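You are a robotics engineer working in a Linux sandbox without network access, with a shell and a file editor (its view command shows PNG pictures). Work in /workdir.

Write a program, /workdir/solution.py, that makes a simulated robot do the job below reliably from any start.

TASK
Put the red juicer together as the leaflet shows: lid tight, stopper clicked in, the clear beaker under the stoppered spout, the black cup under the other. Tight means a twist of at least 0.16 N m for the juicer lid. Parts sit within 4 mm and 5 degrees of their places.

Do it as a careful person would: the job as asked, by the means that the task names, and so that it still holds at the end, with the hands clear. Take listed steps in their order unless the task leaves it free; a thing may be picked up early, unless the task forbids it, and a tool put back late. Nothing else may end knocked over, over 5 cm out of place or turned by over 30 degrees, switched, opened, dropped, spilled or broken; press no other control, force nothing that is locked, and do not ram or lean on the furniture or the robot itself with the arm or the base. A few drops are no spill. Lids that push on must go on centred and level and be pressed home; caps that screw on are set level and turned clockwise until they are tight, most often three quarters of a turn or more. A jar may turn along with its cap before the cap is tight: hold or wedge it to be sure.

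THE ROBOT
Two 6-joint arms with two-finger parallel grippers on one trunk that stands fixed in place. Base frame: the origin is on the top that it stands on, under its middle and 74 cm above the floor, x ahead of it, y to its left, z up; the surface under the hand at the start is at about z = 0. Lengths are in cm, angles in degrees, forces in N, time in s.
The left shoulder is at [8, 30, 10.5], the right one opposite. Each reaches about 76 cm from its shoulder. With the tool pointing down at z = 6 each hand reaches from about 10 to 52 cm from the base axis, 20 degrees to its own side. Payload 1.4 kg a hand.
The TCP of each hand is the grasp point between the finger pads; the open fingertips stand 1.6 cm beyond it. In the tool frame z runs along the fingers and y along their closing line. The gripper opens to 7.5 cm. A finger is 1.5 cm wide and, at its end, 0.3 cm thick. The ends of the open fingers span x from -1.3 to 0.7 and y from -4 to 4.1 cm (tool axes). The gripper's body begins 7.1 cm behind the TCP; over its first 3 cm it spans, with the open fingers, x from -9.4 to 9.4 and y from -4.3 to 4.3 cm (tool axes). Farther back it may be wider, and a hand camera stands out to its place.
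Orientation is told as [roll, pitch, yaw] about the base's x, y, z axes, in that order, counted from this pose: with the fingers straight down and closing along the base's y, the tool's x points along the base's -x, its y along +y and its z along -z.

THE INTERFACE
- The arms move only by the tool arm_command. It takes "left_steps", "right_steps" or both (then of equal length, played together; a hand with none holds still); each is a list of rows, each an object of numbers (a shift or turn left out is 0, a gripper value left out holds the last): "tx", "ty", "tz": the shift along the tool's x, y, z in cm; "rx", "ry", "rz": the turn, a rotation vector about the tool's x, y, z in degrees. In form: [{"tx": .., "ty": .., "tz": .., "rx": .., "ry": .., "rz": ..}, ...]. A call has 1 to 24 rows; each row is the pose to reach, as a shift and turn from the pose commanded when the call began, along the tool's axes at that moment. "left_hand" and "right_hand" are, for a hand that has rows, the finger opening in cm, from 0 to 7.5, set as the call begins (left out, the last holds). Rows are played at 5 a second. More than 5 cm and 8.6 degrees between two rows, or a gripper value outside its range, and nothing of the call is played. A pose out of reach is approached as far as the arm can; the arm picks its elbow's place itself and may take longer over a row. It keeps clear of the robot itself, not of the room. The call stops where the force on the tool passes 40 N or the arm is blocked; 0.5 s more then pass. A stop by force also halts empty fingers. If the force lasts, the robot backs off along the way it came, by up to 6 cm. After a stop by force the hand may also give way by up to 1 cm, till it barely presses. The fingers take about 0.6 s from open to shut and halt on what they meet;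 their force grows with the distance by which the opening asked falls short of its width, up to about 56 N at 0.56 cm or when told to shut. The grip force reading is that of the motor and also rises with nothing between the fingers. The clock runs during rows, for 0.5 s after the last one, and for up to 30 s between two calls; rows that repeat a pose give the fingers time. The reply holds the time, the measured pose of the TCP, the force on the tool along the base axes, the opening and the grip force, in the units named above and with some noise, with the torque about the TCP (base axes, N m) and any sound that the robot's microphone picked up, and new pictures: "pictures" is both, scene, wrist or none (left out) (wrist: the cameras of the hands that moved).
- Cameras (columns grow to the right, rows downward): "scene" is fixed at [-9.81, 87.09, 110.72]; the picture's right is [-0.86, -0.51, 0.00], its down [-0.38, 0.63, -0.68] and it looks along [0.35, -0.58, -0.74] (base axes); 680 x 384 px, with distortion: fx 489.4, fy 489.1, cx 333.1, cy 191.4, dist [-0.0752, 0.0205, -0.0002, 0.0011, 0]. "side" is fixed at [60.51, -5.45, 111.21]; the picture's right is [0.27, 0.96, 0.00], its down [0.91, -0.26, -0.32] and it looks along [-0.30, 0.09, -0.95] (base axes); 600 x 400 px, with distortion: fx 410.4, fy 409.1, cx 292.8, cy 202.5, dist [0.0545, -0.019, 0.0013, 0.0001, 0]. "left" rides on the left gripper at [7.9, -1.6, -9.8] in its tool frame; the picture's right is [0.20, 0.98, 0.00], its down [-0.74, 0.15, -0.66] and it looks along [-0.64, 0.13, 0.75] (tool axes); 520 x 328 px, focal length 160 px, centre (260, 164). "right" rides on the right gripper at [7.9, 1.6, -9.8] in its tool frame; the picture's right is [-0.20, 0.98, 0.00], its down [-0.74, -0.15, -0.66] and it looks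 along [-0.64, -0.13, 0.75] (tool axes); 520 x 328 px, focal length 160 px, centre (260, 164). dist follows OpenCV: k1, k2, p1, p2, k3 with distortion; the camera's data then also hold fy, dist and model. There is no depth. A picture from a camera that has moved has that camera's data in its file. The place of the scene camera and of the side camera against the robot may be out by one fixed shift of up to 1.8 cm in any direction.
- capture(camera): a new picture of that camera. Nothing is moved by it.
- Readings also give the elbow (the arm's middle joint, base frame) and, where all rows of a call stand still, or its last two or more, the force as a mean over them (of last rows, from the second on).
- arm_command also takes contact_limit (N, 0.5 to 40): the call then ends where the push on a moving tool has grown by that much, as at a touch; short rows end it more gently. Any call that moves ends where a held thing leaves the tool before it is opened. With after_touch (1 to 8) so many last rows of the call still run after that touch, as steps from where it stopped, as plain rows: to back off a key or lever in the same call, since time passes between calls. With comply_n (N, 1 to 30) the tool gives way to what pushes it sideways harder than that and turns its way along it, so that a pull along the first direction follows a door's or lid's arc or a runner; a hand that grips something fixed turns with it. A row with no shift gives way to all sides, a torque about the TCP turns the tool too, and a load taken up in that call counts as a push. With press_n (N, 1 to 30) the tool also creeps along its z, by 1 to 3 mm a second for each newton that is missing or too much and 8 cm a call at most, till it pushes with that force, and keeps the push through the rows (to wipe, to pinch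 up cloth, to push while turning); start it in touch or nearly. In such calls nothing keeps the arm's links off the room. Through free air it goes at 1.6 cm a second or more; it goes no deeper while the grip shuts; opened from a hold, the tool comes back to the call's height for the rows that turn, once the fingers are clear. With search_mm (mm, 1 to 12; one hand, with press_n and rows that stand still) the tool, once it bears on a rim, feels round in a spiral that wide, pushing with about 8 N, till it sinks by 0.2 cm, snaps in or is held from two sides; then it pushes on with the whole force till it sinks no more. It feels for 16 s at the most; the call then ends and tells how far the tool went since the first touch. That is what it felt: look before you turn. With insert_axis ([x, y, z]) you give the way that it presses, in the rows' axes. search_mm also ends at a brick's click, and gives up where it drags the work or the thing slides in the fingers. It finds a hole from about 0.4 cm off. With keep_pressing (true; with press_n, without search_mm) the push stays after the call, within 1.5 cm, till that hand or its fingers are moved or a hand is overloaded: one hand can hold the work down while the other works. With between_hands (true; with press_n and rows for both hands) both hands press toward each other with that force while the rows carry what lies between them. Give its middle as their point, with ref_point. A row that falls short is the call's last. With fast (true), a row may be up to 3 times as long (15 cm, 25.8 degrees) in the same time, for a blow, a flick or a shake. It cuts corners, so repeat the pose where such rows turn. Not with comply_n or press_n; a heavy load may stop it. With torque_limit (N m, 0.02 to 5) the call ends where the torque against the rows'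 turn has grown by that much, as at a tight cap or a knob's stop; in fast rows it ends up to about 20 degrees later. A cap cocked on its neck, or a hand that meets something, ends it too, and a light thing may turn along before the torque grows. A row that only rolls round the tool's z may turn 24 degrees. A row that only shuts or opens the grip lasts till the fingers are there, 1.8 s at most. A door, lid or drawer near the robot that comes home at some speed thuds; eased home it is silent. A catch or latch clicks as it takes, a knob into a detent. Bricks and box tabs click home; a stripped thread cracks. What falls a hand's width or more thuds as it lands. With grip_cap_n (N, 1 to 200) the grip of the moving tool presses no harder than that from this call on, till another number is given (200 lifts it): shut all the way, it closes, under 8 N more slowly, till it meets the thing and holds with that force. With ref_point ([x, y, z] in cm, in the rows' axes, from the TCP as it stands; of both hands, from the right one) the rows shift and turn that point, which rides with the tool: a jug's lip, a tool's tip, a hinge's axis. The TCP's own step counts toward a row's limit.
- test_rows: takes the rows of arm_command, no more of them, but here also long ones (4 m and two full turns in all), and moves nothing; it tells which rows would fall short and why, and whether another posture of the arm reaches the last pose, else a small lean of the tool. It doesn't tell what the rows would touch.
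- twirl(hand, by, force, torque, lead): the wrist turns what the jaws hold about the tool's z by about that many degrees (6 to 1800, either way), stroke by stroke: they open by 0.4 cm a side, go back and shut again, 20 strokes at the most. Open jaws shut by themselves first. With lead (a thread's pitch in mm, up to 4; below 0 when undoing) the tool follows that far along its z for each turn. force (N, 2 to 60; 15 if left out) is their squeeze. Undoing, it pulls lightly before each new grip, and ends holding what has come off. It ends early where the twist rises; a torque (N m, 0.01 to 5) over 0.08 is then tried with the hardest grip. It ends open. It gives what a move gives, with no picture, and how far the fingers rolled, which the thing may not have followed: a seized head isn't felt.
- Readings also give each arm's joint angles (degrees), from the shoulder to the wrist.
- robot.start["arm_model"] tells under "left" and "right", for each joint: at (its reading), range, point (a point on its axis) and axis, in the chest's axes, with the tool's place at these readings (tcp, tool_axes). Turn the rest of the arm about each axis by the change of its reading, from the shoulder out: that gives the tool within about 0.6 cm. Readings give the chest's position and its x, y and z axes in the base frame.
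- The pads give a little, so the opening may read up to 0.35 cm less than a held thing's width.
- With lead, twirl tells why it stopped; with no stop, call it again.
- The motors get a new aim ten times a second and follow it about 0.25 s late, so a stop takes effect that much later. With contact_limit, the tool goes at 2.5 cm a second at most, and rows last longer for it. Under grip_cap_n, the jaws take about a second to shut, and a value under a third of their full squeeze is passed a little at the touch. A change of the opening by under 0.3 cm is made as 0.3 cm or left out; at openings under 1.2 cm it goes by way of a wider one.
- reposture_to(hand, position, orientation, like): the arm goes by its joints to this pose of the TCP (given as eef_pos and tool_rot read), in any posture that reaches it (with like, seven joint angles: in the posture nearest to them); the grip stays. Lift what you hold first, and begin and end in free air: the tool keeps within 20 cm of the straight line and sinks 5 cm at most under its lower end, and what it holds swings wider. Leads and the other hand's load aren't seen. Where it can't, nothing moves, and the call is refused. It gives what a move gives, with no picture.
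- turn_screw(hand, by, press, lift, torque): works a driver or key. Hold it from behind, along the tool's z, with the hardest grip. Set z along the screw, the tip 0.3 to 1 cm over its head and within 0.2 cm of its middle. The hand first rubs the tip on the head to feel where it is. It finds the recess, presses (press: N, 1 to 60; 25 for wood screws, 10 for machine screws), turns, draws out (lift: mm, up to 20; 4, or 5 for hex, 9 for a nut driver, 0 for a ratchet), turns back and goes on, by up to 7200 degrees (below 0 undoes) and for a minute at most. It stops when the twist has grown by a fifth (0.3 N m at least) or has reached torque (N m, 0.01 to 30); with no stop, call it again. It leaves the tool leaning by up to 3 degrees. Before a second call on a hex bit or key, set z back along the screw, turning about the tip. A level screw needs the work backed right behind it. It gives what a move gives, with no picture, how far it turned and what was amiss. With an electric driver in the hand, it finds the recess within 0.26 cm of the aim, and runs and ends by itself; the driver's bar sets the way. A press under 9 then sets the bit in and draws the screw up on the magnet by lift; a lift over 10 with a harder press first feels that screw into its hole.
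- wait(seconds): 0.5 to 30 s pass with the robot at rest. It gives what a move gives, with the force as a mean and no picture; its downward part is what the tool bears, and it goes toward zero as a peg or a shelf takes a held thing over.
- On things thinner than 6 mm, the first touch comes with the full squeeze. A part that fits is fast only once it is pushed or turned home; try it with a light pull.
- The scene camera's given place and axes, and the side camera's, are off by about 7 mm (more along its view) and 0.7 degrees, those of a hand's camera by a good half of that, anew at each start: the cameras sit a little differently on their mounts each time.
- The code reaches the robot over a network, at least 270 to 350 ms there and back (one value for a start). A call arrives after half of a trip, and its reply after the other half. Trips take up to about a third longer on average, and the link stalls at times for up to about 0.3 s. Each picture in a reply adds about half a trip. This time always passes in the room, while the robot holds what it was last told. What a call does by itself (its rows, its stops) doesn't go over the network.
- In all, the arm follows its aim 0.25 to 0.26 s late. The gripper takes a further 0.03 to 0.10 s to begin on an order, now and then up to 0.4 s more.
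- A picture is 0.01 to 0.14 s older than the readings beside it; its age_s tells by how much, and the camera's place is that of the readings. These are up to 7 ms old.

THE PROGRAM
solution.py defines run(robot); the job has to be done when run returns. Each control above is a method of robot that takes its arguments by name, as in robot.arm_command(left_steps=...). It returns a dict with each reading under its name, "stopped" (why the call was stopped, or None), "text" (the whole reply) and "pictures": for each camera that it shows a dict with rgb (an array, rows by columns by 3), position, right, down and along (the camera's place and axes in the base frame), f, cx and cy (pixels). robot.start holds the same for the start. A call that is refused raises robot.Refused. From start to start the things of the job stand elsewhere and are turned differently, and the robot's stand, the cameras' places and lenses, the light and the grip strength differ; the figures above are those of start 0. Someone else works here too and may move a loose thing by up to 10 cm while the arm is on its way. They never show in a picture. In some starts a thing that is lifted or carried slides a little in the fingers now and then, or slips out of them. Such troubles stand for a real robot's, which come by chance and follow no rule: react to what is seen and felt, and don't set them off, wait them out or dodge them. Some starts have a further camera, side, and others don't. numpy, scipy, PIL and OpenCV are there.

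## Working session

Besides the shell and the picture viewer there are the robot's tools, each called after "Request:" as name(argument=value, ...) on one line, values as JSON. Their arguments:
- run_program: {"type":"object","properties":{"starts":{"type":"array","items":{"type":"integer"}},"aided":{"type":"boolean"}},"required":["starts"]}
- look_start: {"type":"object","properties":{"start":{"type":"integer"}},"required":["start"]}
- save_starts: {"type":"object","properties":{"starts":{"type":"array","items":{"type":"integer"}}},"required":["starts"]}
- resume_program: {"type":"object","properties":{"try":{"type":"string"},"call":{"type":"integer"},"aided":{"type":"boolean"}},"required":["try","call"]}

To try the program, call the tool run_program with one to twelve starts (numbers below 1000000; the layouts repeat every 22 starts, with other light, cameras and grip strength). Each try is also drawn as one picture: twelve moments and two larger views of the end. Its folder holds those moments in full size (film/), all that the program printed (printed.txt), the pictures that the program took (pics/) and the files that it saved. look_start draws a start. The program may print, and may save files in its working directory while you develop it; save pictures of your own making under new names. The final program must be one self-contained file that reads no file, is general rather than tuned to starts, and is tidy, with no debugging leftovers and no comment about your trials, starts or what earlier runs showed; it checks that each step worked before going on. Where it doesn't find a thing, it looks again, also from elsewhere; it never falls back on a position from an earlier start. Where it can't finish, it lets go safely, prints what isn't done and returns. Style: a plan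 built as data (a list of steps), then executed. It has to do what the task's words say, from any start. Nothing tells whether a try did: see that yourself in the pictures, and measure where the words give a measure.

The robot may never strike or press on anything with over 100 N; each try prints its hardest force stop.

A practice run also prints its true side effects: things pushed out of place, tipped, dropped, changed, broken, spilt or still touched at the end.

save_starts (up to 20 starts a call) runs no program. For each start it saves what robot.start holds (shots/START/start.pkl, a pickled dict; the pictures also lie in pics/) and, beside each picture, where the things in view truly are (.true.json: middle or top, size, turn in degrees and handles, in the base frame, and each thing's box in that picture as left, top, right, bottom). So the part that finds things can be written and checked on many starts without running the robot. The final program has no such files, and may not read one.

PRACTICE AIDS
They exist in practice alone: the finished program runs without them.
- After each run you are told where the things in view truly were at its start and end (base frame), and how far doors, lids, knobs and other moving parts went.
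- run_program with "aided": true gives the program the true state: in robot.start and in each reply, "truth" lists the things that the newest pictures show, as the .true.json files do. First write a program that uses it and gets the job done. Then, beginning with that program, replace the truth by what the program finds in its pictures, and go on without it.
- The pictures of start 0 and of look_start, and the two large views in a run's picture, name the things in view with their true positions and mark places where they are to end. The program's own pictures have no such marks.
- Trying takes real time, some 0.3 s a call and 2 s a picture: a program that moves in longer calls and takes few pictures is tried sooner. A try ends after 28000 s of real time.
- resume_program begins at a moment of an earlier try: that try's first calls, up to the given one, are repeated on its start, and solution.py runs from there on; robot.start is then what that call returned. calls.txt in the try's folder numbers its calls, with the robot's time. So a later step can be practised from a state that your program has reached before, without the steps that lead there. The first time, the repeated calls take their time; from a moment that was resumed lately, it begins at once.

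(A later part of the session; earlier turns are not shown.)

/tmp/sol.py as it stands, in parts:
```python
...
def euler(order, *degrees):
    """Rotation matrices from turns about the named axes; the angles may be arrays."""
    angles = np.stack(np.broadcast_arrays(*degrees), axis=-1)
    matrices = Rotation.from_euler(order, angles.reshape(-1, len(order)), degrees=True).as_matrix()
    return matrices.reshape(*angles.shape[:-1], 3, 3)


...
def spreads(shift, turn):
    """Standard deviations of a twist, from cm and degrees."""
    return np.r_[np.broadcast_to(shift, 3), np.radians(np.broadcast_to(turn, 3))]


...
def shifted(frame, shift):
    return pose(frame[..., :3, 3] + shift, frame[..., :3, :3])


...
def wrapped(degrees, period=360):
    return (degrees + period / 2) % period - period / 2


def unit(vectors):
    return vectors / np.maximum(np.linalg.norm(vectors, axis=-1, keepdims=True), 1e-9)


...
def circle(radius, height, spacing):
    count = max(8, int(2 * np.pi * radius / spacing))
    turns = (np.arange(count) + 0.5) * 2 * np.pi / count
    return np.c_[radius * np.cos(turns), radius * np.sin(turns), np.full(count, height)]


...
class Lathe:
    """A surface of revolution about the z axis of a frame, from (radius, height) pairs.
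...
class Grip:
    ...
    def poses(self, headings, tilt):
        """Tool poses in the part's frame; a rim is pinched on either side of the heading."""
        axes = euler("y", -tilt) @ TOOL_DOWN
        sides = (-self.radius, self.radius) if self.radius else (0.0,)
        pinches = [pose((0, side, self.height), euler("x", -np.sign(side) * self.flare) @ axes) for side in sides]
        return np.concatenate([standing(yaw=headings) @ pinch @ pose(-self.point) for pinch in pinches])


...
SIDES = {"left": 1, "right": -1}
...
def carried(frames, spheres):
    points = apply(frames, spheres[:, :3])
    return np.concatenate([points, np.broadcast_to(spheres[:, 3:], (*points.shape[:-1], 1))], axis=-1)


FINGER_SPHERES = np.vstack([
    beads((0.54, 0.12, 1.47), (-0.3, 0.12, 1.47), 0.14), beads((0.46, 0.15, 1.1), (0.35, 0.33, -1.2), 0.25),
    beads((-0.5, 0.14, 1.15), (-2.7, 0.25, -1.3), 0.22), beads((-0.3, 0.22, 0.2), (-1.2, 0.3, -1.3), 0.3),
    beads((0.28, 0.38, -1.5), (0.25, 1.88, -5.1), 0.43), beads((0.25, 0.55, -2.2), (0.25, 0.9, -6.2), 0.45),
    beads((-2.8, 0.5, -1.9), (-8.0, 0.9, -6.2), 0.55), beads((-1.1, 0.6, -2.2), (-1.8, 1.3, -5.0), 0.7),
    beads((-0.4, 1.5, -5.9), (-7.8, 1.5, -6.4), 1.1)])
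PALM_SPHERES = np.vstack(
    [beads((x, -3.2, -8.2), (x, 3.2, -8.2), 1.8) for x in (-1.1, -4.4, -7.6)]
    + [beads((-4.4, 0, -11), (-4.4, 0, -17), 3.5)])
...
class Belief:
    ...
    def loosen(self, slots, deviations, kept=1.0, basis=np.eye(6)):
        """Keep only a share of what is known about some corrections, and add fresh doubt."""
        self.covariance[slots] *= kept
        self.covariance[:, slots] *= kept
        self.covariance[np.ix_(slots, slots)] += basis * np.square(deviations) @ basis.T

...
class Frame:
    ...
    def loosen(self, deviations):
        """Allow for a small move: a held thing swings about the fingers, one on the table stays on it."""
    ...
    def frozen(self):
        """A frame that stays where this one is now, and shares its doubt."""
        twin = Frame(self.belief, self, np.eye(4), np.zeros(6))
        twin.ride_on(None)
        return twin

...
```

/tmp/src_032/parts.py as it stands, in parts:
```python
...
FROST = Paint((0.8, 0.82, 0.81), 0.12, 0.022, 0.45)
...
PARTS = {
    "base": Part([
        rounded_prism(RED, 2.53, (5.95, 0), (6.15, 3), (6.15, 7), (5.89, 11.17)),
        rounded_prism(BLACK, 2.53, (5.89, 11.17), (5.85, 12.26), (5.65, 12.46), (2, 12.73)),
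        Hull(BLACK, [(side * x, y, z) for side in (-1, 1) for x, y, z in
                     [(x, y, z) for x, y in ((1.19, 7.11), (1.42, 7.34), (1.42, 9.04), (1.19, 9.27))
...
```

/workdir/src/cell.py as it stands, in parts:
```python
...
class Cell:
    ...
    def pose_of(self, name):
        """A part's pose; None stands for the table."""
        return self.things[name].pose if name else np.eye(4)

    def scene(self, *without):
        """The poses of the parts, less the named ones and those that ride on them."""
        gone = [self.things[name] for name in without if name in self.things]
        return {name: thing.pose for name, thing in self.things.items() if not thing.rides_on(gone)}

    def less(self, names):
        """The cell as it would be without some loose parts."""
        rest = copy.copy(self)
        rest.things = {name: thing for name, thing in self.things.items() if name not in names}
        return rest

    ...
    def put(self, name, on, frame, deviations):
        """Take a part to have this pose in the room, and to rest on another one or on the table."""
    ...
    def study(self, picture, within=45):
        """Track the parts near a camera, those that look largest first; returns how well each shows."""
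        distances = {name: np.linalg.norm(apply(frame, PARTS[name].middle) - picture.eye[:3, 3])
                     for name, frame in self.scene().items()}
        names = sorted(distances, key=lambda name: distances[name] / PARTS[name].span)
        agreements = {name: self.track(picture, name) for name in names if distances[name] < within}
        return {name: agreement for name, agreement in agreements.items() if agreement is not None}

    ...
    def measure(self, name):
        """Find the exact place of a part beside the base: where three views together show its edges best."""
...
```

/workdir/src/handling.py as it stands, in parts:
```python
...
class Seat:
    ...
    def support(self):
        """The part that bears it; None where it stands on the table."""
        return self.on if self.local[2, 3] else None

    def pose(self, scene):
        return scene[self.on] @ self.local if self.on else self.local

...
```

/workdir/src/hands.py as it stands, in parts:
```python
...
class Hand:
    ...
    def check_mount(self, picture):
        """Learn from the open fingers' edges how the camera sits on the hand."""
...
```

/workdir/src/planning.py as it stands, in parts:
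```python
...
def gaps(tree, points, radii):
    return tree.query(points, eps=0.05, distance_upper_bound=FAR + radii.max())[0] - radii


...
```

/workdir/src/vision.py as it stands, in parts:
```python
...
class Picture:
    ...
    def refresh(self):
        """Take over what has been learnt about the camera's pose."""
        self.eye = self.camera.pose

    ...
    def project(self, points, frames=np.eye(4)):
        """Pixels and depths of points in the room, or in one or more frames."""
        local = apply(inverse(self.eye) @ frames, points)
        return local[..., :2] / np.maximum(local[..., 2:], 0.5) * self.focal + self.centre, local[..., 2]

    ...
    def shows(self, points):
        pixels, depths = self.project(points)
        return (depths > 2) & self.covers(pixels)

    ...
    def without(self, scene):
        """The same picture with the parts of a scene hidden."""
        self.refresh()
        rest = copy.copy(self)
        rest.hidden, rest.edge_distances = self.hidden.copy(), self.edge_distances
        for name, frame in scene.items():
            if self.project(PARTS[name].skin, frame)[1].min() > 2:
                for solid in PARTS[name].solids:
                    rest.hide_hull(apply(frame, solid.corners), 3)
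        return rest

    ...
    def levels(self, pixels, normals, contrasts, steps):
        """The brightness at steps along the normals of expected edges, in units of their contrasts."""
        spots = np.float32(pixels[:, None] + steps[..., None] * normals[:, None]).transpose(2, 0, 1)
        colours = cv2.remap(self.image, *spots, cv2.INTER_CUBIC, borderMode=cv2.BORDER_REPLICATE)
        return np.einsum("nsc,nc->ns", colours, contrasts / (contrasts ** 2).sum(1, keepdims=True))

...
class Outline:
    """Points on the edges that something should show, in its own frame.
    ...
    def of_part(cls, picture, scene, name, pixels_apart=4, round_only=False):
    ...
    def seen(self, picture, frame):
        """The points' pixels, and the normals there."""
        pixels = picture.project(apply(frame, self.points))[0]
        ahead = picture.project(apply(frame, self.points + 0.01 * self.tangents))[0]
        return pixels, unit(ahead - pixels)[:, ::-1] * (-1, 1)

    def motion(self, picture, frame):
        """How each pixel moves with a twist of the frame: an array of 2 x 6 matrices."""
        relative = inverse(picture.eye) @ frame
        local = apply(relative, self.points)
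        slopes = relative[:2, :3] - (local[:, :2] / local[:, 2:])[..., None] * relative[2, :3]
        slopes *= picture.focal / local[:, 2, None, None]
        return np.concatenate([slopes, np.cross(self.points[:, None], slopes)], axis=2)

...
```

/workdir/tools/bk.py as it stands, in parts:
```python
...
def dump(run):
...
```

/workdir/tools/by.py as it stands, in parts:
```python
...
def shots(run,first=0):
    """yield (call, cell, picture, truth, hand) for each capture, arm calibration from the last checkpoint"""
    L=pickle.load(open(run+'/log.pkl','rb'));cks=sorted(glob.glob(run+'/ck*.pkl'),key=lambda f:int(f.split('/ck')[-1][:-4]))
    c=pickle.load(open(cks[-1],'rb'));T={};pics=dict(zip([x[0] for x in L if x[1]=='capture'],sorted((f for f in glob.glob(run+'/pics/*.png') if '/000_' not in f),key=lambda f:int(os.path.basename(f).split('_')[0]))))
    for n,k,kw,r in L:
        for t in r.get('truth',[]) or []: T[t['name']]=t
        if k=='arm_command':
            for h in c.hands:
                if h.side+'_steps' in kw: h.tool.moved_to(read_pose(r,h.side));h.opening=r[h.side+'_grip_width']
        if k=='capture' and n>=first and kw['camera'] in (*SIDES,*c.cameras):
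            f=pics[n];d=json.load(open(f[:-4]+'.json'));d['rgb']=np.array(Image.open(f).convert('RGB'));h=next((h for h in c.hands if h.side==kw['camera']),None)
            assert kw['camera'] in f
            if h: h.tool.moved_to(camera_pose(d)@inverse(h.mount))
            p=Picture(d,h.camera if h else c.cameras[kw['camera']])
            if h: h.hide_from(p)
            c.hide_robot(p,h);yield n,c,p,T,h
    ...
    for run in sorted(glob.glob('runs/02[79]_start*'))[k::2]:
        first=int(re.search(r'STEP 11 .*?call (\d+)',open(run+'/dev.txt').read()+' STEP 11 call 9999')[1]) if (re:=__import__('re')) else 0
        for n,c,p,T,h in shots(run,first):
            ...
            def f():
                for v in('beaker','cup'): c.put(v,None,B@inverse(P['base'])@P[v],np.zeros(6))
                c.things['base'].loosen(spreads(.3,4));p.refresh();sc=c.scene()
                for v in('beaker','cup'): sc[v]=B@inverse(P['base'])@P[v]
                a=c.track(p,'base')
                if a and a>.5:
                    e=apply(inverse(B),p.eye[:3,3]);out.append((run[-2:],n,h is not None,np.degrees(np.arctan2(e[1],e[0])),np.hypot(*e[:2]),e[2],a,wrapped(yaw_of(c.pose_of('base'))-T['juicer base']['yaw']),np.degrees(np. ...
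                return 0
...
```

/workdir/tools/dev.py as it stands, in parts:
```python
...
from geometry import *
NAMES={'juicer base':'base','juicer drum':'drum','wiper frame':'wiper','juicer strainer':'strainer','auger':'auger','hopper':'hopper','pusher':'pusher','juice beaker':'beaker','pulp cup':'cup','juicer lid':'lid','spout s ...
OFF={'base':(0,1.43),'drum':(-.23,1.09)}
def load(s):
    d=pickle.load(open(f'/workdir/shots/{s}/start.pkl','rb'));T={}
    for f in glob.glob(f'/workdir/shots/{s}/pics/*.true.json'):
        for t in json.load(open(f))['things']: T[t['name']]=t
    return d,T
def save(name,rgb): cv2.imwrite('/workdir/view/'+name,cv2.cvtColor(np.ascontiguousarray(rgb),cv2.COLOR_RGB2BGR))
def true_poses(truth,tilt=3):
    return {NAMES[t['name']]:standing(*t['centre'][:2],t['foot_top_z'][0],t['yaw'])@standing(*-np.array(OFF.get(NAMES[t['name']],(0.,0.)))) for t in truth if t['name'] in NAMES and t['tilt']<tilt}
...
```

```bash
cd /workdir; cat > tools/bm.py <<'EOF'
"""cache the pictures of each logged measure() -> /tmp/bm_k.pkl"""
from by import *
import re
k=int(sys.argv[1]);out=[]
for run in sorted(glob.glob('runs/02[679]_start*'))[k::2]:
    txt=open(run+'/dev.txt').read();M=[(int(a),b) for a,b in re.findall(r'  measured #(\d+) (...)',txt)]
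    if not M: continue
    L=pickle.load(open(run+'/log.pkl','rb'));hc=[n for n,k_,kw,r in L if k_=='capture' and kw['camera'] in SIDES]
    groups={tuple([x for x in hc if x<=n][-3:]):{'bea':'beaker','cup':'cup'}[v] for n,v in M};pics=[]
    for n,c,p,T,h in shots(run,min(g[0] for g in groups)):
        g=next((g for g in groups if n in g),None)
        if not g: continue
        v=groups[g];P=true_poses(T.values(),99);B=c.pose_of('base')
        if n==g[0]:
            pics=[];c.things['base'].loosen(spreads(.1,1))
            for w in('beaker','cup'): c.put(w,None,shifted(P[w],(B-P['base'])[:3,3]),spreads(.3,0))
        if h.opening>7.3: h.check_mount(p)
        p.camera=h.camera.frozen();c.less([v]).study(p,np.inf);pics.append(p)
        if n==g[-1]:
            for p in pics: p.refresh();p.camera=None;p.__dict__.pop('edge_distances',None);p.image=np.float16(p.image)
            B=c.pose_of('base');sc=c.scene();sc[v]=shifted(P[v],(B-P['base'])[:3,3]*(1,1,0));out.append((run[-11:],n,v,pics,sc,T['juicer base']['yaw']))
pickle.dump(out,open('/tmp/bm_%d.pkl'%k,'wb'));print(len(out),T['juice beaker'],T['pulp cup'])
EOF
time (tools/py tools/bm.py 0 & tools/py tools/bm.py 1; wait); ls -la /tmp/bm_*
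```

```text
Traceback (most recent call last):
  File "/workdir/tools/bm.py", line 18, in <module>
    p.camera=h.camera.frozen();c.less([v]).study(p,np.inf);pics.append(p)
                               ~~~~~~~~~~~~~~~~~^^^^^^^^^^
  File "/workdir/tools/harness.py", line 49, in g
    if after: after(r,*a,**k)
              ~~~~~^^^^^^^^^^
  File "/workdir/tools/harness.py", line 58, in studied
    print('  L%d %s'%(c.nl,N()),' '.join('%s%.0f'%(n[:3],100*a) for n,a in ag.items()),*['| '+rel(c,n,'base') for n in held or [n for n in getattr(c,'watch',()) if n in ag]]);overlay(c,p,'%03d %s'%(c.nl,N()),ag)
                           ~^^
  File "/workdir/tools/harness.py", line 55, in N
    def N(): return '#%d'%C.robot.n
                          ^^^^^^^
AttributeError: 'NoneType' object has no attribute 'robot'
Traceback (most recent call last):
  File "/workdir/tools/bm.py", line 18, in <module>
    p.camera=h.camera.frozen();c.less([v]).study(p,np.inf);pics.append(p)
                               ~~~~~~~~~~~~~~~~~^^^^^^^^^^
  File "/workdir/tools/harness.py", line 49, in g
    if after: after(r,*a,**k)
              ~~~~~^^^^^^^^^^
  File "/workdir/tools/harness.py", line 58, in studied
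    print('  L%d %s'%(c.nl,N()),' '.join('%s%.0f'%(n[:3],100*a) for n,a in ag.items()),*['| '+rel(c,n,'base') for n in held or [n for n in getattr(c,'watch',()) if n in ag]]);overlay(c,p,'%03d %s'%(c.nl,N()),ag)
                           ~^^
  File "/workdir/tools/harness.py", line 55, in N
    def N(): return '#%d'%C.robot.n
                          ^^^^^^^
AttributeError: 'NoneType' object has no attribute 'robot'

real	0m1.802s
user	0m2.941s
sys	0m0.195s
ls: cannot access '/tmp/bm_*': No such file or directory
```

```bash
cd /workdir; sed -i "s/^import re$/import re;Cell.study=Cell.study.__wrapped__/" tools/bm.py; time (tools/py tools/bm.py 0 & tools/py tools/bm.py 1; wait); ls -la /tmp/bm_*
```

```text
41 {'name': 'juice beaker', 'centre': [36.1, 25.3, 5.3], 'size': [7.0, 7.0, 10.5], 'yaw': -81.0, 'tilt': 0, 'foot_top_z': [0.0, 10.5]} {'name': 'pulp cup', 'centre': [38.4, 3.8, 5.3], 'size': [7.0, 7.0, 10.5], 'yaw': -100.0, 'tilt': 0, 'foot_top_z': [0.0, 10.5]}
40 {'name': 'juice beaker', 'centre': [40.4, 44.8, 5.3], 'size': [7.0, 7.0, 10.5], 'yaw': 81.0, 'tilt': 0, 'foot_top_z': [0.0, 10.5]} {'name': 'pulp cup', 'centre': [39.8, 23.2, 5.3], 'size': [7.0, 7.0, 10.5], 'yaw': 126.0, 'tilt': 0, 'foot_top_z': [0.0, 10.5]}
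-rw-r--r-- 1 agent agent 143391784 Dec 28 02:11 /tmp/bm_0.pkl
-rw-r--r-- 1 agent agent 146976424 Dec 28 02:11 /tmp/bm_1.pkl
real	1m1.611s
user	1m56.415s
sys	0m2.944s
```

```bash
cd /workdir; cat > tools/bv.py <<'EOF'
from dev import *
from cell import *
import parts,vision
cv2.setNumThreads(1)
D=sum((pickle.load(open('/tmp/bm_%d.pkl'%k,'rb')) for k in(0,1)),[])
for d in D:
    for p in d[3]: p.image=np.float32(p.image)
def solve(pics,sc,v,support=None):
    f=sc[v];support=support or Outline.support
    for step,n in((.1,7),(.025,5)):
        shifts=step*np.mgrid[-n:n+1,-n:n+1,:1].reshape(3,-1).T;s=0
        for p in pics:
            o=Outline.of_part(p,{**sc,v:f},v,2);s+=support(o,p,f,shifts) if len(o.points) else 0
        f=f@pose(shifts[np.argmax(s)])
    return f,np.max(s)
def test(v,tag,support=None,verbose=False):
    E=[];S=[];W=[]
    for run,n,w,pics,sc,yaw in D:
        if w!=v: continue
        f,s=solve(pics,sc,v,support);e=(f-sc[v])[:3,3];E.append((euler('z',-yaw)@e)[:2]);S.append(s)
        u=np.mean([unit((p.eye-f)[:2,3]) for p in pics],0);W.append(e[:2]@unit(u))
        if verbose: print(run,n,E[-1],'az',[int(wrapped(np.degrees(np.arctan2(*(p.eye-f)[1::-1,3]))-yaw)) for p in pics],'d',[int(np.linalg.norm((p.eye-f)[:3,3]-(0,0,5))) for p in pics])
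    print(v,tag,'mean',np.mean(E,0).round(3),'sd',np.std(E,0).round(3),'rms %.3f max %.2f toward %.3f support %.1f'%(np.sqrt(np.square(E).sum(1).mean()),np.linalg.norm(E,axis=1).max(),np.mean(W),np.mean(S)),flush=True)
def beaker(*solids): PARTS['beaker'].solids=list(solids)
if __name__=='__main__':
    test('cup','as is');test('beaker','as is',verbose=True)
    for r0,r1,h in((2.95,3.49,10.5),(2.95,3.49,10.47),(2.92,3.44,10.55),(2.97,3.52,10.5)):
        beaker(Lathe(FROST,(0,0),(r0,0),(r1,h)));test('beaker',(r0,r1,h))
EOF
time tools/py tools/bv.py | awk 'NR<2 || NR%2==0 || /^beaker/' | cut -c1-130
```

```text
cup as is mean [0.04 0.  ] sd [0.07 0.09] rms 0.120 max 0.20 toward -0.036 support 170.7
027_start46 447 [-0.17  0.18] az [-149, -76, -117] d [24, 33, 32]
027_start46 501 [-0.15  0.17] az [-147, -77, -117] d [24, 34, 33]
027_start59 412 [-0.14  0.09] az [-148, -68, -108] d [32, 32, 33]
027_start59 472 [-0.06  0.12] az [-147, -68, -108] d [32, 33, 32]
027_start61 435 [-0.13  0.05] az [97, 136, 61] d [33, 33, 34]
027_start61 490 [-0.17  0.26] az [99, 136, 59] d [33, 33, 33]
027_start64 425 [-0.19  0.05] az [129, 74, 171] d [34, 33, 33]
029_start67 659 [-0.01  0.15] az [-146, 103, 145] d [23, 33, 25]
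029_start70 371 [-0.17  0.03] az [101, 60, 137] d [32, 33, 32]
029_start70 425 [-0.19 -0.05] az [100, 136, 62] d [32, 32, 33]
029_start74 433 [-0.13 -0.03] az [-102, -161, -65] d [33, 32, 33]
029_start77 440 [-0.01 -0.28] az [-70, -92, -69] d [32, 32, 32]
029_start77 491 [-0.07 -0.29] az [-69, -92, -69] d [32, 32, 32]
027_start54 445 [-0.05  0.01] az [101, 158, 63] d [33, 32, 34]
027_start54 504 [-0.03  0.02] az [103, 159, 63] d [33, 32, 33]
027_start54 568 [-0.01  0.1 ] az [102, 159, 63] d [33, 32, 33]
027_start60 483 [-0.28 -0.03] az [113, 77, 151] d [34, 32, 34]
027_start60 546 [-0.32  0.08] az [112, 58, 151] d [34, 32, 33]
027_start63 379 [ 0.01 -0.03] az [-146, -70, -106] d [33, 33, 33]
027_start65 373 [-0.03 -0.07] az [133, 54, 94] d [33, 32, 32]
027_start65 438 [-0.07  0.03] az [133, 53, 93] d [33, 33, 33]
027_start65 502 [-0.12  0.03] az [132, 57, 91] d [33, 33, 33]
029_start69 447 [-0.06 -0.1 ] az [162, 85, -160] d [32, 33, 32]
029_start75 351 [-0.11  0.11] az [-119, -63, -82] d [24, 33, 33]
029_start75 397 [-0.09  0.21] az [-119, -63, -82] d [24, 33, 33]
029_start78 395 [-0.04 -0.4 ] az [-151, -60, -93] d [24, 32, 32]
029_start78 452 [-0.27  0.08] az [-149, -55, -112] d [24, 33, 32]
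029_start78 501 [ 0.1  -0.18] az [-152, -57, -114] d [24, 32, 32]
beaker as is mean [-0.11  0.01] sd [0.09 0.15] rms 0.207 max 0.40 toward 0.064 support 102.8
beaker (2.95, 3.49, 10.5) mean [-0.11  0.02] sd [0.1  0.14] rms 0.204 max 0.43 toward 0.016 support 101.3
beaker (2.95, 3.49, 10.47) mean [-0.11  0.03] sd [0.1  0.13] rms 0.203 max 0.40 toward 0.011 support 100.7
beaker (2.92, 3.44, 10.55) mean [-0.11  0.01] sd [0.08 0.16] rms 0.209 max 0.40 toward 0.081 support 103.5
beaker (2.97, 3.52, 10.5) mean [-0.11  0.02] sd [0.1  0.13] rms 0.199 max 0.42 toward -0.019 support 99.2
real	0m12.547s
user	0m11.662s
sys	0m0.888s
```

```bash
cd /workdir; cat > /tmp/bs.py <<'EOF'
from bv import *
rows=[]
for key in (('029_start78',395),('027_start60',546),('029_start77',491)):
    run,n,v,pics,sc,yaw=next(d for d in D if d[:2]==key);row=[]
    for p in pics:
        q=p.project(PARTS[v].middle,sc[v])[0];K=5;x0,y0=np.int_(q-(42,42));im=p.image[max(y0,0):y0+84,max(x0,0):x0+84]
        im=cv2.resize(np.uint8(np.clip((im-.15)/.95,0,1)*255),None,fx=K,fy=K,interpolation=cv2.INTER_CUBIC);o=Outline.of_part(p,sc,v,4)
        for s in (o.seen(p,sc[v])[0]-(max(x0,0),max(y0,0))+.5)*K-.5: cv2.circle(im,np.int32(s*4),3,(0,200,0),-1,cv2.LINE_AA,2)
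        row.append(cv2.resize(im,(420,420))[::-1,::-1])
    rows.append(np.hstack(row))
save('b.png',np.vstack(rows))
EOF
tools/py /tmp/bs.py
```

```text
(no output)
```

View /workdir/view/b.png

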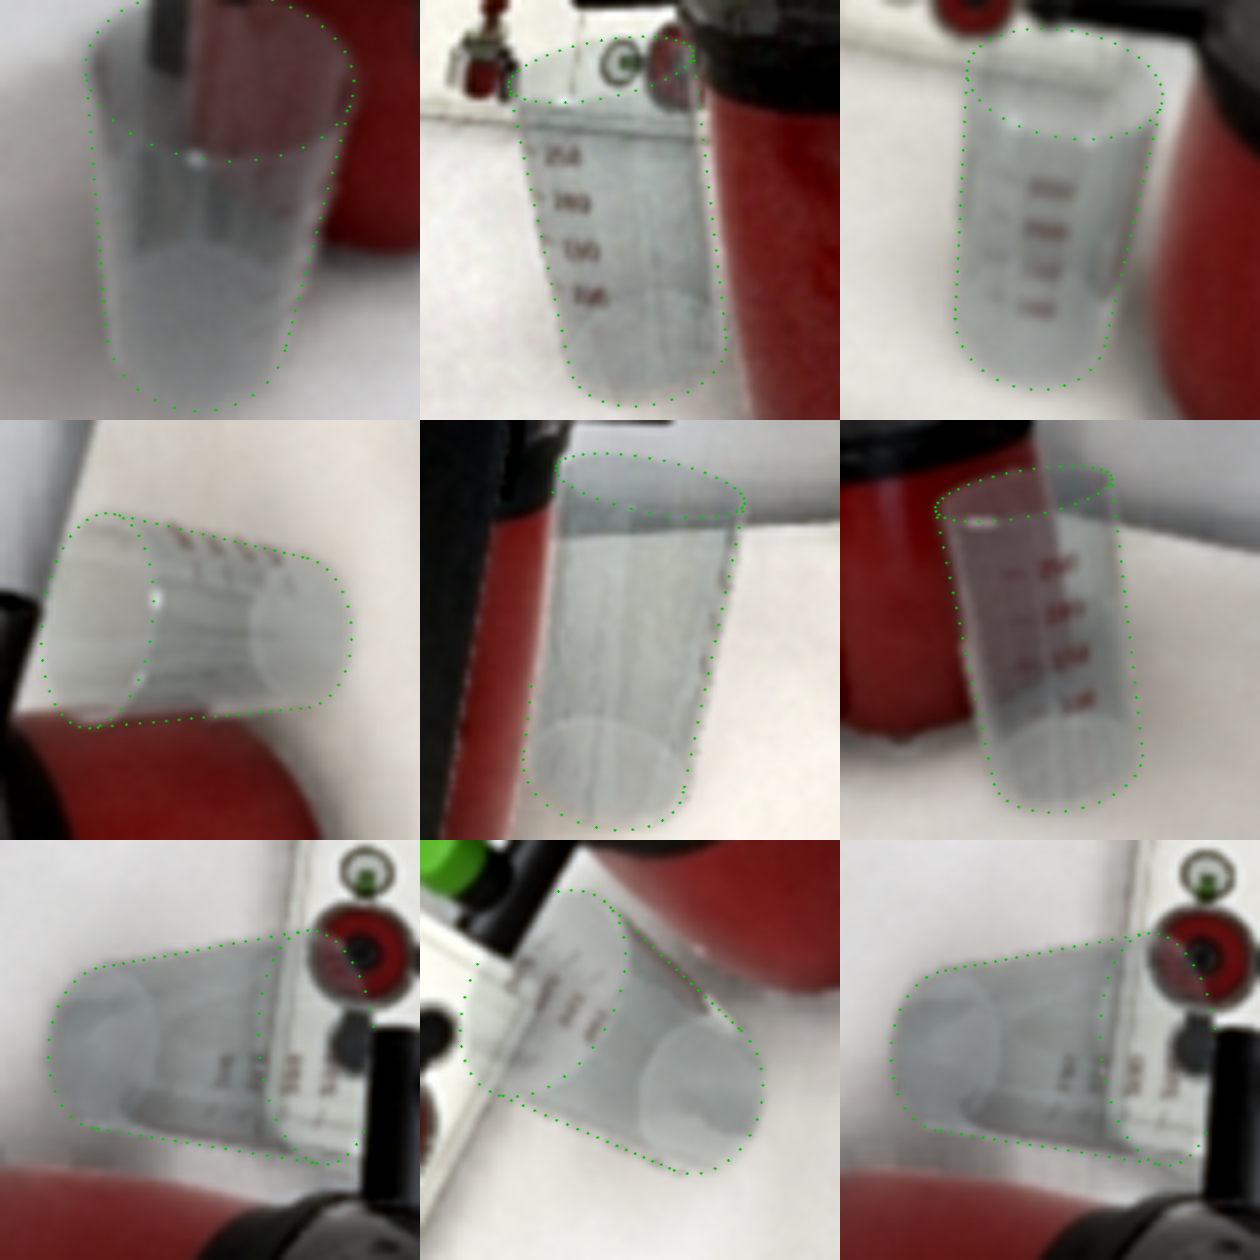

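```bash
cd /workdir; cat > /tmp/bv2.py <<'EOF'
from bv import *
def mk(half=.5,gain=3,bias=.22,mode='s',wp=1):
    def support(o,p,f,shifts):
        px,nr=o.seen(p,f);st=np.einsum("ni,nij->nj",nr,o.motion(p,f))[:,:3]@shifts.T-bias
        C=o.contrasts
        if mode in('hue','huea'):
            def lv(s):
                spots=np.float32(px[:,None]+s[...,None]*nr[:,None]).transpose(2,0,1);c=cv2.remap(p.image,*spots,cv2.INTER_CUBIC,borderMode=cv2.BORDER_REPLICATE)
                return np.log(np.maximum(c[...,0],.02)/np.maximum(c[...,1],.02))/.03
            d=lv(st+half)-lv(st-half);d=np.abs(d) if mode=='huea' else d*np.where(C[:,1]<C[:,0]+.01,1,-1)[:,None]
        else:
            a,b=(p.levels(px,nr,C,st+h) for h in(-half,half));d=b-a
            if mode=='a': d=np.abs(d)
            if mode=='p': d=np.maximum(d,0)
        return o.weights**wp@np.tanh(gain*d)
    return support
k=int(sys.argv[1])
V=[dict(),dict(bias=0),dict(mode='a'),dict(mode='p'),dict(gain=1),dict(gain=8),dict(half=.25,gain=6),dict(half=1,gain=1.5),dict(wp=0),dict(wp=2),dict(mode='hue',half=1,gain=1),dict(mode='a',gain=1),dict(mode='a',gain=6),dict(mode='a',wp=0)]
for kw in V[k::2]: test('beaker',kw,mk(**kw))
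EOF
(tools/py /tmp/bv2.py 0 & tools/py /tmp/bv2.py 1; wait)
```

```text
beaker {'bias': 0} mean [-0.08  0.01] sd [0.09 0.16] rms 0.201 max 0.41 toward 0.074 support 98.4
beaker {} mean [-0.11  0.01] sd [0.09 0.15] rms 0.207 max 0.40 toward 0.064 support 102.8
beaker {'mode': 'p'} mean [-0.08  0.01] sd [0.09 0.11] rms 0.163 max 0.35 toward 0.042 support 122.0
beaker {'mode': 'a'} mean [-0.04 -0.02] sd [0.09 0.09] rms 0.136 max 0.36 toward 0.061 support 145.2
beaker {'gain': 1} mean [-0.09  0.01] sd [0.08 0.13] rms 0.176 max 0.33 toward 0.078 support 52.1
beaker {'gain': 8} mean [-0.14  0.  ] sd [0.11 0.16] rms 0.239 max 0.40 toward 0.028 support 133.1
beaker {'half': 0.25, 'gain': 6} mean [-0.11  0.01] sd [0.09 0.15] rms 0.201 max 0.36 toward 0.060 support 104.1
beaker {'half': 1, 'gain': 1.5} mean [-0.09  0.  ] sd [0.1  0.15] rms 0.204 max 0.40 toward 0.059 support 98.1
beaker {'wp': 0} mean [-0.11  0.  ] sd [0.1  0.15] rms 0.209 max 0.40 toward 0.080 support 185.9
beaker {'mode': 'hue', 'half': 1, 'gain': 1} mean [0.16 0.04] sd [0.22 0.27] rms 0.383 max 0.86 toward -0.270 support 100.2
beaker {'wp': 2} mean [-0.1  -0.01] sd [0.09 0.13] rms 0.190 max 0.35 toward 0.039 support 66.4
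beaker {'mode': 'a', 'gain': 6} mean [-0.03 -0.01] sd [0.1  0.12] rms 0.161 max 0.35 toward 0.005 support 176.3
beaker {'mode': 'a', 'gain': 1} mean [-0.04 -0.01] sd [0.07 0.1 ] rms 0.127 max 0.31 toward 0.081 support 76.5
beaker {'mode': 'a', 'wp': 0} mean [-0.02 -0.01] sd [0.08 0.1 ] rms 0.128 max 0.36 toward 0.062 support 283.4
```

```bash
cd /workdir; sed -i '/^k=int/,$d' /tmp/bv2.py; cat >> /tmp/bv2.py <<'EOF'
k=int(sys.argv[1])
V=[dict(gain=g,wp=w,bias=b) for g in(1,2) for w in(0,1) for b in(0,.22)]
if k:
    beaker(Lathe(FROST,(0,0),(2.95,0),(3.49,10.47)))
for kw in V: test('beaker',(k,kw),mk(mode='a',**kw))
for kw in V[k::2]: test('cup',kw,mk(mode='a',**kw))
EOF
(tools/py /tmp/bv2.py 0 & tools/py /tmp/bv2.py 1; wait) | sort
```

```text
beaker (0, {'gain': 1, 'wp': 0, 'bias': 0.22}) mean [-0.03 -0.01] sd [0.06 0.1 ] rms 0.121 max 0.23 toward 0.079 support 158.8
beaker (0, {'gain': 1, 'wp': 0, 'bias': 0}) mean [-0.01 -0.01] sd [0.06 0.1 ] rms 0.115 max 0.22 toward 0.075 support 162.5
beaker (0, {'gain': 1, 'wp': 1, 'bias': 0.22}) mean [-0.04 -0.01] sd [0.07 0.1 ] rms 0.127 max 0.31 toward 0.081 support 76.5
beaker (0, {'gain': 1, 'wp': 1, 'bias': 0}) mean [-0.01 -0.01] sd [0.06 0.09] rms 0.112 max 0.23 toward 0.064 support 78.2
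beaker (0, {'gain': 2, 'wp': 0, 'bias': 0.22}) mean [-0.03 -0.01] sd [0.07 0.1 ] rms 0.128 max 0.34 toward 0.072 support 240.4
beaker (0, {'gain': 2, 'wp': 0, 'bias': 0}) mean [-0.01 -0.01] sd [0.06 0.1 ] rms 0.118 max 0.25 toward 0.072 support 243.8
beaker (0, {'gain': 2, 'wp': 1, 'bias': 0.22}) mean [-0.04 -0.01] sd [0.08 0.09] rms 0.130 max 0.33 toward 0.068 support 120.3
beaker (0, {'gain': 2, 'wp': 1, 'bias': 0}) mean [-0.01 -0.01] sd [0.06 0.1 ] rms 0.116 max 0.28 toward 0.061 support 121.8
beaker (1, {'gain': 1, 'wp': 0, 'bias': 0.22}) mean [-0.03 -0.01] sd [0.06 0.07] rms 0.094 max 0.18 toward 0.036 support 160.9
beaker (1, {'gain': 1, 'wp': 0, 'bias': 0}) mean [-0.02 -0.01] sd [0.06 0.07] rms 0.095 max 0.18 toward 0.037 support 162.9
beaker (1, {'gain': 1, 'wp': 1, 'bias': 0.22}) mean [-0.03 -0.01] sd [0.06 0.07] rms 0.098 max 0.18 toward 0.044 support 77.6
beaker (1, {'gain': 1, 'wp': 1, 'bias': 0}) mean [-0.02 -0.01] sd [0.06 0.07] rms 0.090 max 0.18 toward 0.034 support 78.5
beaker (1, {'gain': 2, 'wp': 0, 'bias': 0.22}) mean [-0.03 -0.02] sd [0.06 0.07] rms 0.097 max 0.18 toward 0.038 support 242.5
beaker (1, {'gain': 2, 'wp': 0, 'bias': 0}) mean [-0.01 -0.02] sd [0.06 0.07] rms 0.095 max 0.18 toward 0.032 support 244.3
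beaker (1, {'gain': 2, 'wp': 1, 'bias': 0.22}) mean [-0.03 -0.02] sd [0.06 0.08] rms 0.105 max 0.23 toward 0.043 support 121.3
beaker (1, {'gain': 2, 'wp': 1, 'bias': 0}) mean [-0.01 -0.01] sd [0.06 0.06] rms 0.091 max 0.18 toward 0.023 support 122.3
cup {'gain': 1, 'wp': 0, 'bias': 0.22} mean [ 0.01 -0.01] sd [0.07 0.07] rms 0.097 max 0.17 toward 0.007 support 76.4
cup {'gain': 1, 'wp': 0, 'bias': 0} mean [ 0.01 -0.02] sd [0.06 0.08] rms 0.104 max 0.24 toward -0.015 support 73.3
cup {'gain': 1, 'wp': 1, 'bias': 0.22} mean [ 0.01 -0.01] sd [0.07 0.07] rms 0.097 max 0.17 toward 0.006 support 75.6
cup {'gain': 1, 'wp': 1, 'bias': 0} mean [ 0.01 -0.02] sd [0.06 0.08] rms 0.104 max 0.24 toward -0.016 support 72.5
cup {'gain': 2, 'wp': 0, 'bias': 0.22} mean [ 0.02 -0.01] sd [0.07 0.07] rms 0.095 max 0.17 toward 0.009 support 135.9
cup {'gain': 2, 'wp': 0, 'bias': 0} mean [ 0.01 -0.02] sd [0.07 0.08] rms 0.106 max 0.24 toward -0.019 support 131.2
cup {'gain': 2, 'wp': 1, 'bias': 0.22} mean [ 0.01 -0.01] sd [0.07 0.07] rms 0.095 max 0.17 toward 0.008 support 134.4
cup {'gain': 2, 'wp': 1, 'bias': 0} mean [ 0.01 -0.02] sd [0.07 0.08] rms 0.105 max 0.24 toward -0.020 support 129.7
```

```bash
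cd /workdir; for r in 026_start44 026_start63 029_start74; do echo == $r; sed -n '/^STEP 3 /,/^STEP 4 /p' runs/$r/dev.txt | grep -v "^  L.*[0-9] *$" | sed -E 's/^  L([0-9]+) (#[0-9]+) .*(wip[0-9]+).* \| /  L\1 \2 \3 /' | cut -c1-150; done
```

```text
== 026_start44
STEP 3 fit wiper call 83 sim220 real358 cpu52
 transfer #85 wiper left tilt55 from (21 32 -0) to drum
  squeeze #92 wiper 0.29
  lower #101 h6.36 floor1.2 off (0.24 -0.06) F (-0 -1 3)
  feel #103 5.0 [('the left tool went since the first touch', [0.18, -0.38, -5.43])]
  lower #103 h0.51 floor1.2 off (-0.10 -0.22) F (-2 2 2)
  inspected #107 wip true(0.0 0.0 13.1) y-4 t0 err(-0.1 -0.1 0.1) y2 t0
   = wip true(0.0 0.0 13.1) y-4 t0 err(-0.1 -0.1 0.1) y2 t0
STEP 4 fit strainer call 107 sim275 real454 cpu56
== 026_start63
STEP 3 fit wiper call 51 sim145 real253 cpu36
 transfer #53 wiper right tilt45 from (19 23 0) to drum
  squeeze #62 wiper 0.25
  lower #77 h0.80 floor0.6 off (-0.02 -0.03) F (1 0 0)
  inspected #81 wip true(0.1 0.0 13.1) y4 t0 err(-0.2 0.0 0.0) y-2 t1
   = wip true(0.1 0.0 13.1) y4 t0 err(-0.2 0.0 0.0) y-2 t1
STEP 4 fit strainer call 81 sim193 real330 cpu39
== 029_start74
STEP 3 fit wiper call 51 sim140 real238 cpu20
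 transfer #52 wiper right tilt50 from (24 28 0) to drum
  squeeze #61 wiper 0.28
  lower #69 h6.85 floor0.8 off (0.39 0.17) F (1 2 4)
  feel #71 5.0 [('the right tool went since the first touch', [-0.26, -0.08, -0.14])]
  lower #72 h6.70 floor0.8 off (1.13 0.48) F (-1 -2 10)
   aim_again #79 h6.73
  lower #80 h6.55 floor0.8 off (-0.03 -0.13) F (-0 1 4)
  feel #82 6.0 [('the right tool went since the first touch', [-0.51, -0.66, -2.83])]
  lower #84 h0.49 floor0.8 off (-0.22 -0.03) F (3 3 4)
  inspected #88 wip true(0.0 -0.1 13.1) y-1 t0 err(-0.1 0.1 -0.0) y-1 t0
   = wip true(0.0 -0.1 13.1) y-1 t0 err(-0.1 0.1 -0.0) y-1 t0
STEP 4 fit strainer call 88 sim229 real396 cpu24
```

```bash
cd /workdir; for r in 026_start44 026_start63 029_start74 027_start46 029_start70; do echo == $r; sed -n '/^STEP 3 /,/^STEP 4 /p' runs/$r/dev.txt | grep  "^  L" | sed -E 's/^  L([0-9]+) (#[0-9]+) (.*)(wip[0-9]+)[^|]*/  L\1 \2 \4 /' | cut -c1-120; done
```

```text
== 026_start44
  L14 #85 wip93 
  L15 #85 bas62 dru84 lid83 bea63 hop90 cup100 pus99 aug95 sto100
  L16 #87 wip90 
  L17 #89 wip87 
  L18 #94 wip87 | wip true(-37.5 -23.8 2.8) y-7 t1 err(0.8 -1.4 0.1) y2 t1
  L19 #96 wip84 | wip true(-0.2 -0.4 20.6) y-2 t0 err(-0.1 -0.1 0.1) y3 t0
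  L20 #107 wip77 
== 026_start63
  L8 #53 wip93 
  L9 #53 wip90 
  L10 #55 wip91 
  L11 #57 wip80 
  L12 #65 wip84 | wip true(-38.7 -23.9 2.9) y-10 t1 err(0.1 -0.3 0.2) y-0 t1
  L13 #68 wip78 | wip true(0.4 -0.2 21.1) y0 t1 err(-0.1 0.1 0.2) y-0 t1
  L14 #81 wip70 
== 029_start74
  L8 #52 wip97 
  L9 #54 wip93 
  L10 #56 wip80 
  L11 #64 wip83 | wip true(-32.4 -21.2 2.6) y28 t2 err(-0.2 0.2 0.4) y-1 t3
  L12 #66 wip85 | wip true(0.3 0.1 21.4) y-1 t1 err(-0.0 -0.1 0.1) y0 t1
  L13 #75 wip84 | wip true(-0.5 1.4 19.8) y0 t1 err(-0.1 -0.0 0.2) y-1 t1
  L14 #88 wip74 
== 027_start46
  L13 #78 wip91 
  L14 #78 wip95 
  L15 #80 wip98 
  L16 #82 wip90 
  L17 #89 wip91 | wip true(-52.6 -0.3 2.8) y35 t2 err(-0.2 -2.0 0.2) y2 t2
  L18 #92 wip90 | wip true(0.2 -0.1 20.7) y-1 t3 err(-0.3 -0.0 0.6) y2 t3
  L19 #103 wip91 | wip true(0.8 0.2 19.8) y0 t1 err(-0.2 -0.1 0.2) y0 t1
  L20 #114 wip85 | wip true(-0.2 -0.6 19.1) y0 t6 err(-0.2 0.0 1.0) y-0 t6
  L21 #129 wip91 
== 029_start70
  L10 #72 wip93 
  L11 #74 wip100 
  L12 #76 wip93 
  L13 #81 wip88 | wip true(42.1 15.0 2.6) y13 t2 err(0.1 -0.3 0.3) y0 t2
  L14 #83 wip87 | wip true(-0.1 0.1 20.9) y-1 t1 err(0.0 -0.0 0.1) y0 t1
  L15 #98 wip92 
```

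```bash
cd /workdir; cat > /tmp/wf.py <<'EOF'
from dev import *
from job import *
for depth,height in((.7,4.55),(.5,4.65),(.4,4.7)):
  for op in(.95,1.4):
    g=replace(PARTS['wiper'].grip,depth=depth,height=height);o=[]
    for tilt in range(20,61,5):
        T=g.poses(np.array([0.,90]),tilt);F=FINGER_SPHERES+(0,op/2,0,0);S=carried(T,np.vstack([F,F*(1,-1,1,1),PALM_SPHERES]))
        S[...,2]+=.6;o.append('%d:%.2f'%(tilt,gaps(PARTS['drum'].tree,S[...,:3],S[...,3]).min(1).max()))
    print(depth,height,op,*o)
EOF
tools/py /tmp/wf.py; grep -h "transfer.*wiper" runs/02[679]*/dev.txt | awk '{print $5}' | sort | uniq -c
```

```text
0.7 4.55 0.95 20:0.26 25:0.19 30:0.08 35:-0.06 40:-0.21 45:-0.27 50:-0.34 55:-0.35 60:-0.34
0.7 4.55 1.4 20:0.06 25:-0.02 30:-0.11 35:-0.17 40:-0.35 45:-0.28 50:-0.36 55:-0.36 60:-0.38
0.5 4.65 0.95 20:0.39 25:0.30 30:0.18 35:0.06 40:-0.07 45:-0.27 50:-0.30 55:-0.32 60:-0.35
0.5 4.65 1.4 20:0.18 25:0.11 30:0.01 35:-0.11 40:-0.24 45:-0.29 50:-0.32 55:-0.36 60:-0.33
0.4 4.7 0.95 20:0.44 25:0.36 30:0.25 35:0.12 40:-0.04 45:-0.20 50:-0.29 55:-0.37 60:-0.37
0.4 4.7 1.4 20:0.24 25:0.15 30:0.06 35:-0.03 40:-0.21 45:-0.26 50:-0.36 55:-0.35 60:-0.33
      4 tilt40
      7 tilt45
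      7 tilt50
      6 tilt55
```

```bash
cd /workdir; ls -t view | head -60 | tr '\n' ' '; ls view | grep -i leaf
```

```text
b.png sol_033.py ev033.txt map.png a.png fallback_023.py sd1.png sd0.png sc1.png sc0.png 
```

```bash
cd /workdir; cat > /tmp/lf.py <<'EOF'
from by import *
best=[]
for run in sorted(glob.glob('runs/02[79]_start*'))[:16:2]:
    for n,c,p,T,h in shots(run):
        if 'leaflet' not in T or not h: continue
        ctr=np.array(T['leaflet']['centre']);Q=np.array([(52.3+z*.5+0*ctr[0],ctr[1]+y,z) for y,z in((22,27),(-22,27),(-22,0),(22,0))])
        G=np.array([(52.3+z*.5,ctr[1]+y,z) for y in range(-20,21,4) for z in range(14,27,3)]);px,d=p.project(G)
        sh=p.shows(G).mean()
        if sh>.6: best.append((sh**3/np.mean(d),run,n,p.image.copy(),p.project(Q)[0],p.project(Q)[1].min()));best=sorted([b for b in best if b[5]>3],key=lambda b:-b[0])[:4]
ims=[]
for s,run,n,im,q,_ in best:
    H=cv2.getPerspectiveTransform(np.float32(q),np.float32([(0,0),(640,0),(640,440),(0,440)]));ims.append(cv2.warpPerspective(np.uint8(np.clip(im*.9,0,1)*255),H,(640,440),flags=cv2.INTER_CUBIC));print(run,n,s)
save('b.png',np.vstack([np.hstack(ims[:2]),np.hstack(ims[2:])]))
EOF
tools/py /tmp/lf.py
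```

```text
runs/027_start46 259 0.03347705611806157
runs/027_start46 546 0.031622771662524515
runs/027_start46 524 0.030961866126197935
runs/027_start46 579 0.03070718635555697
```

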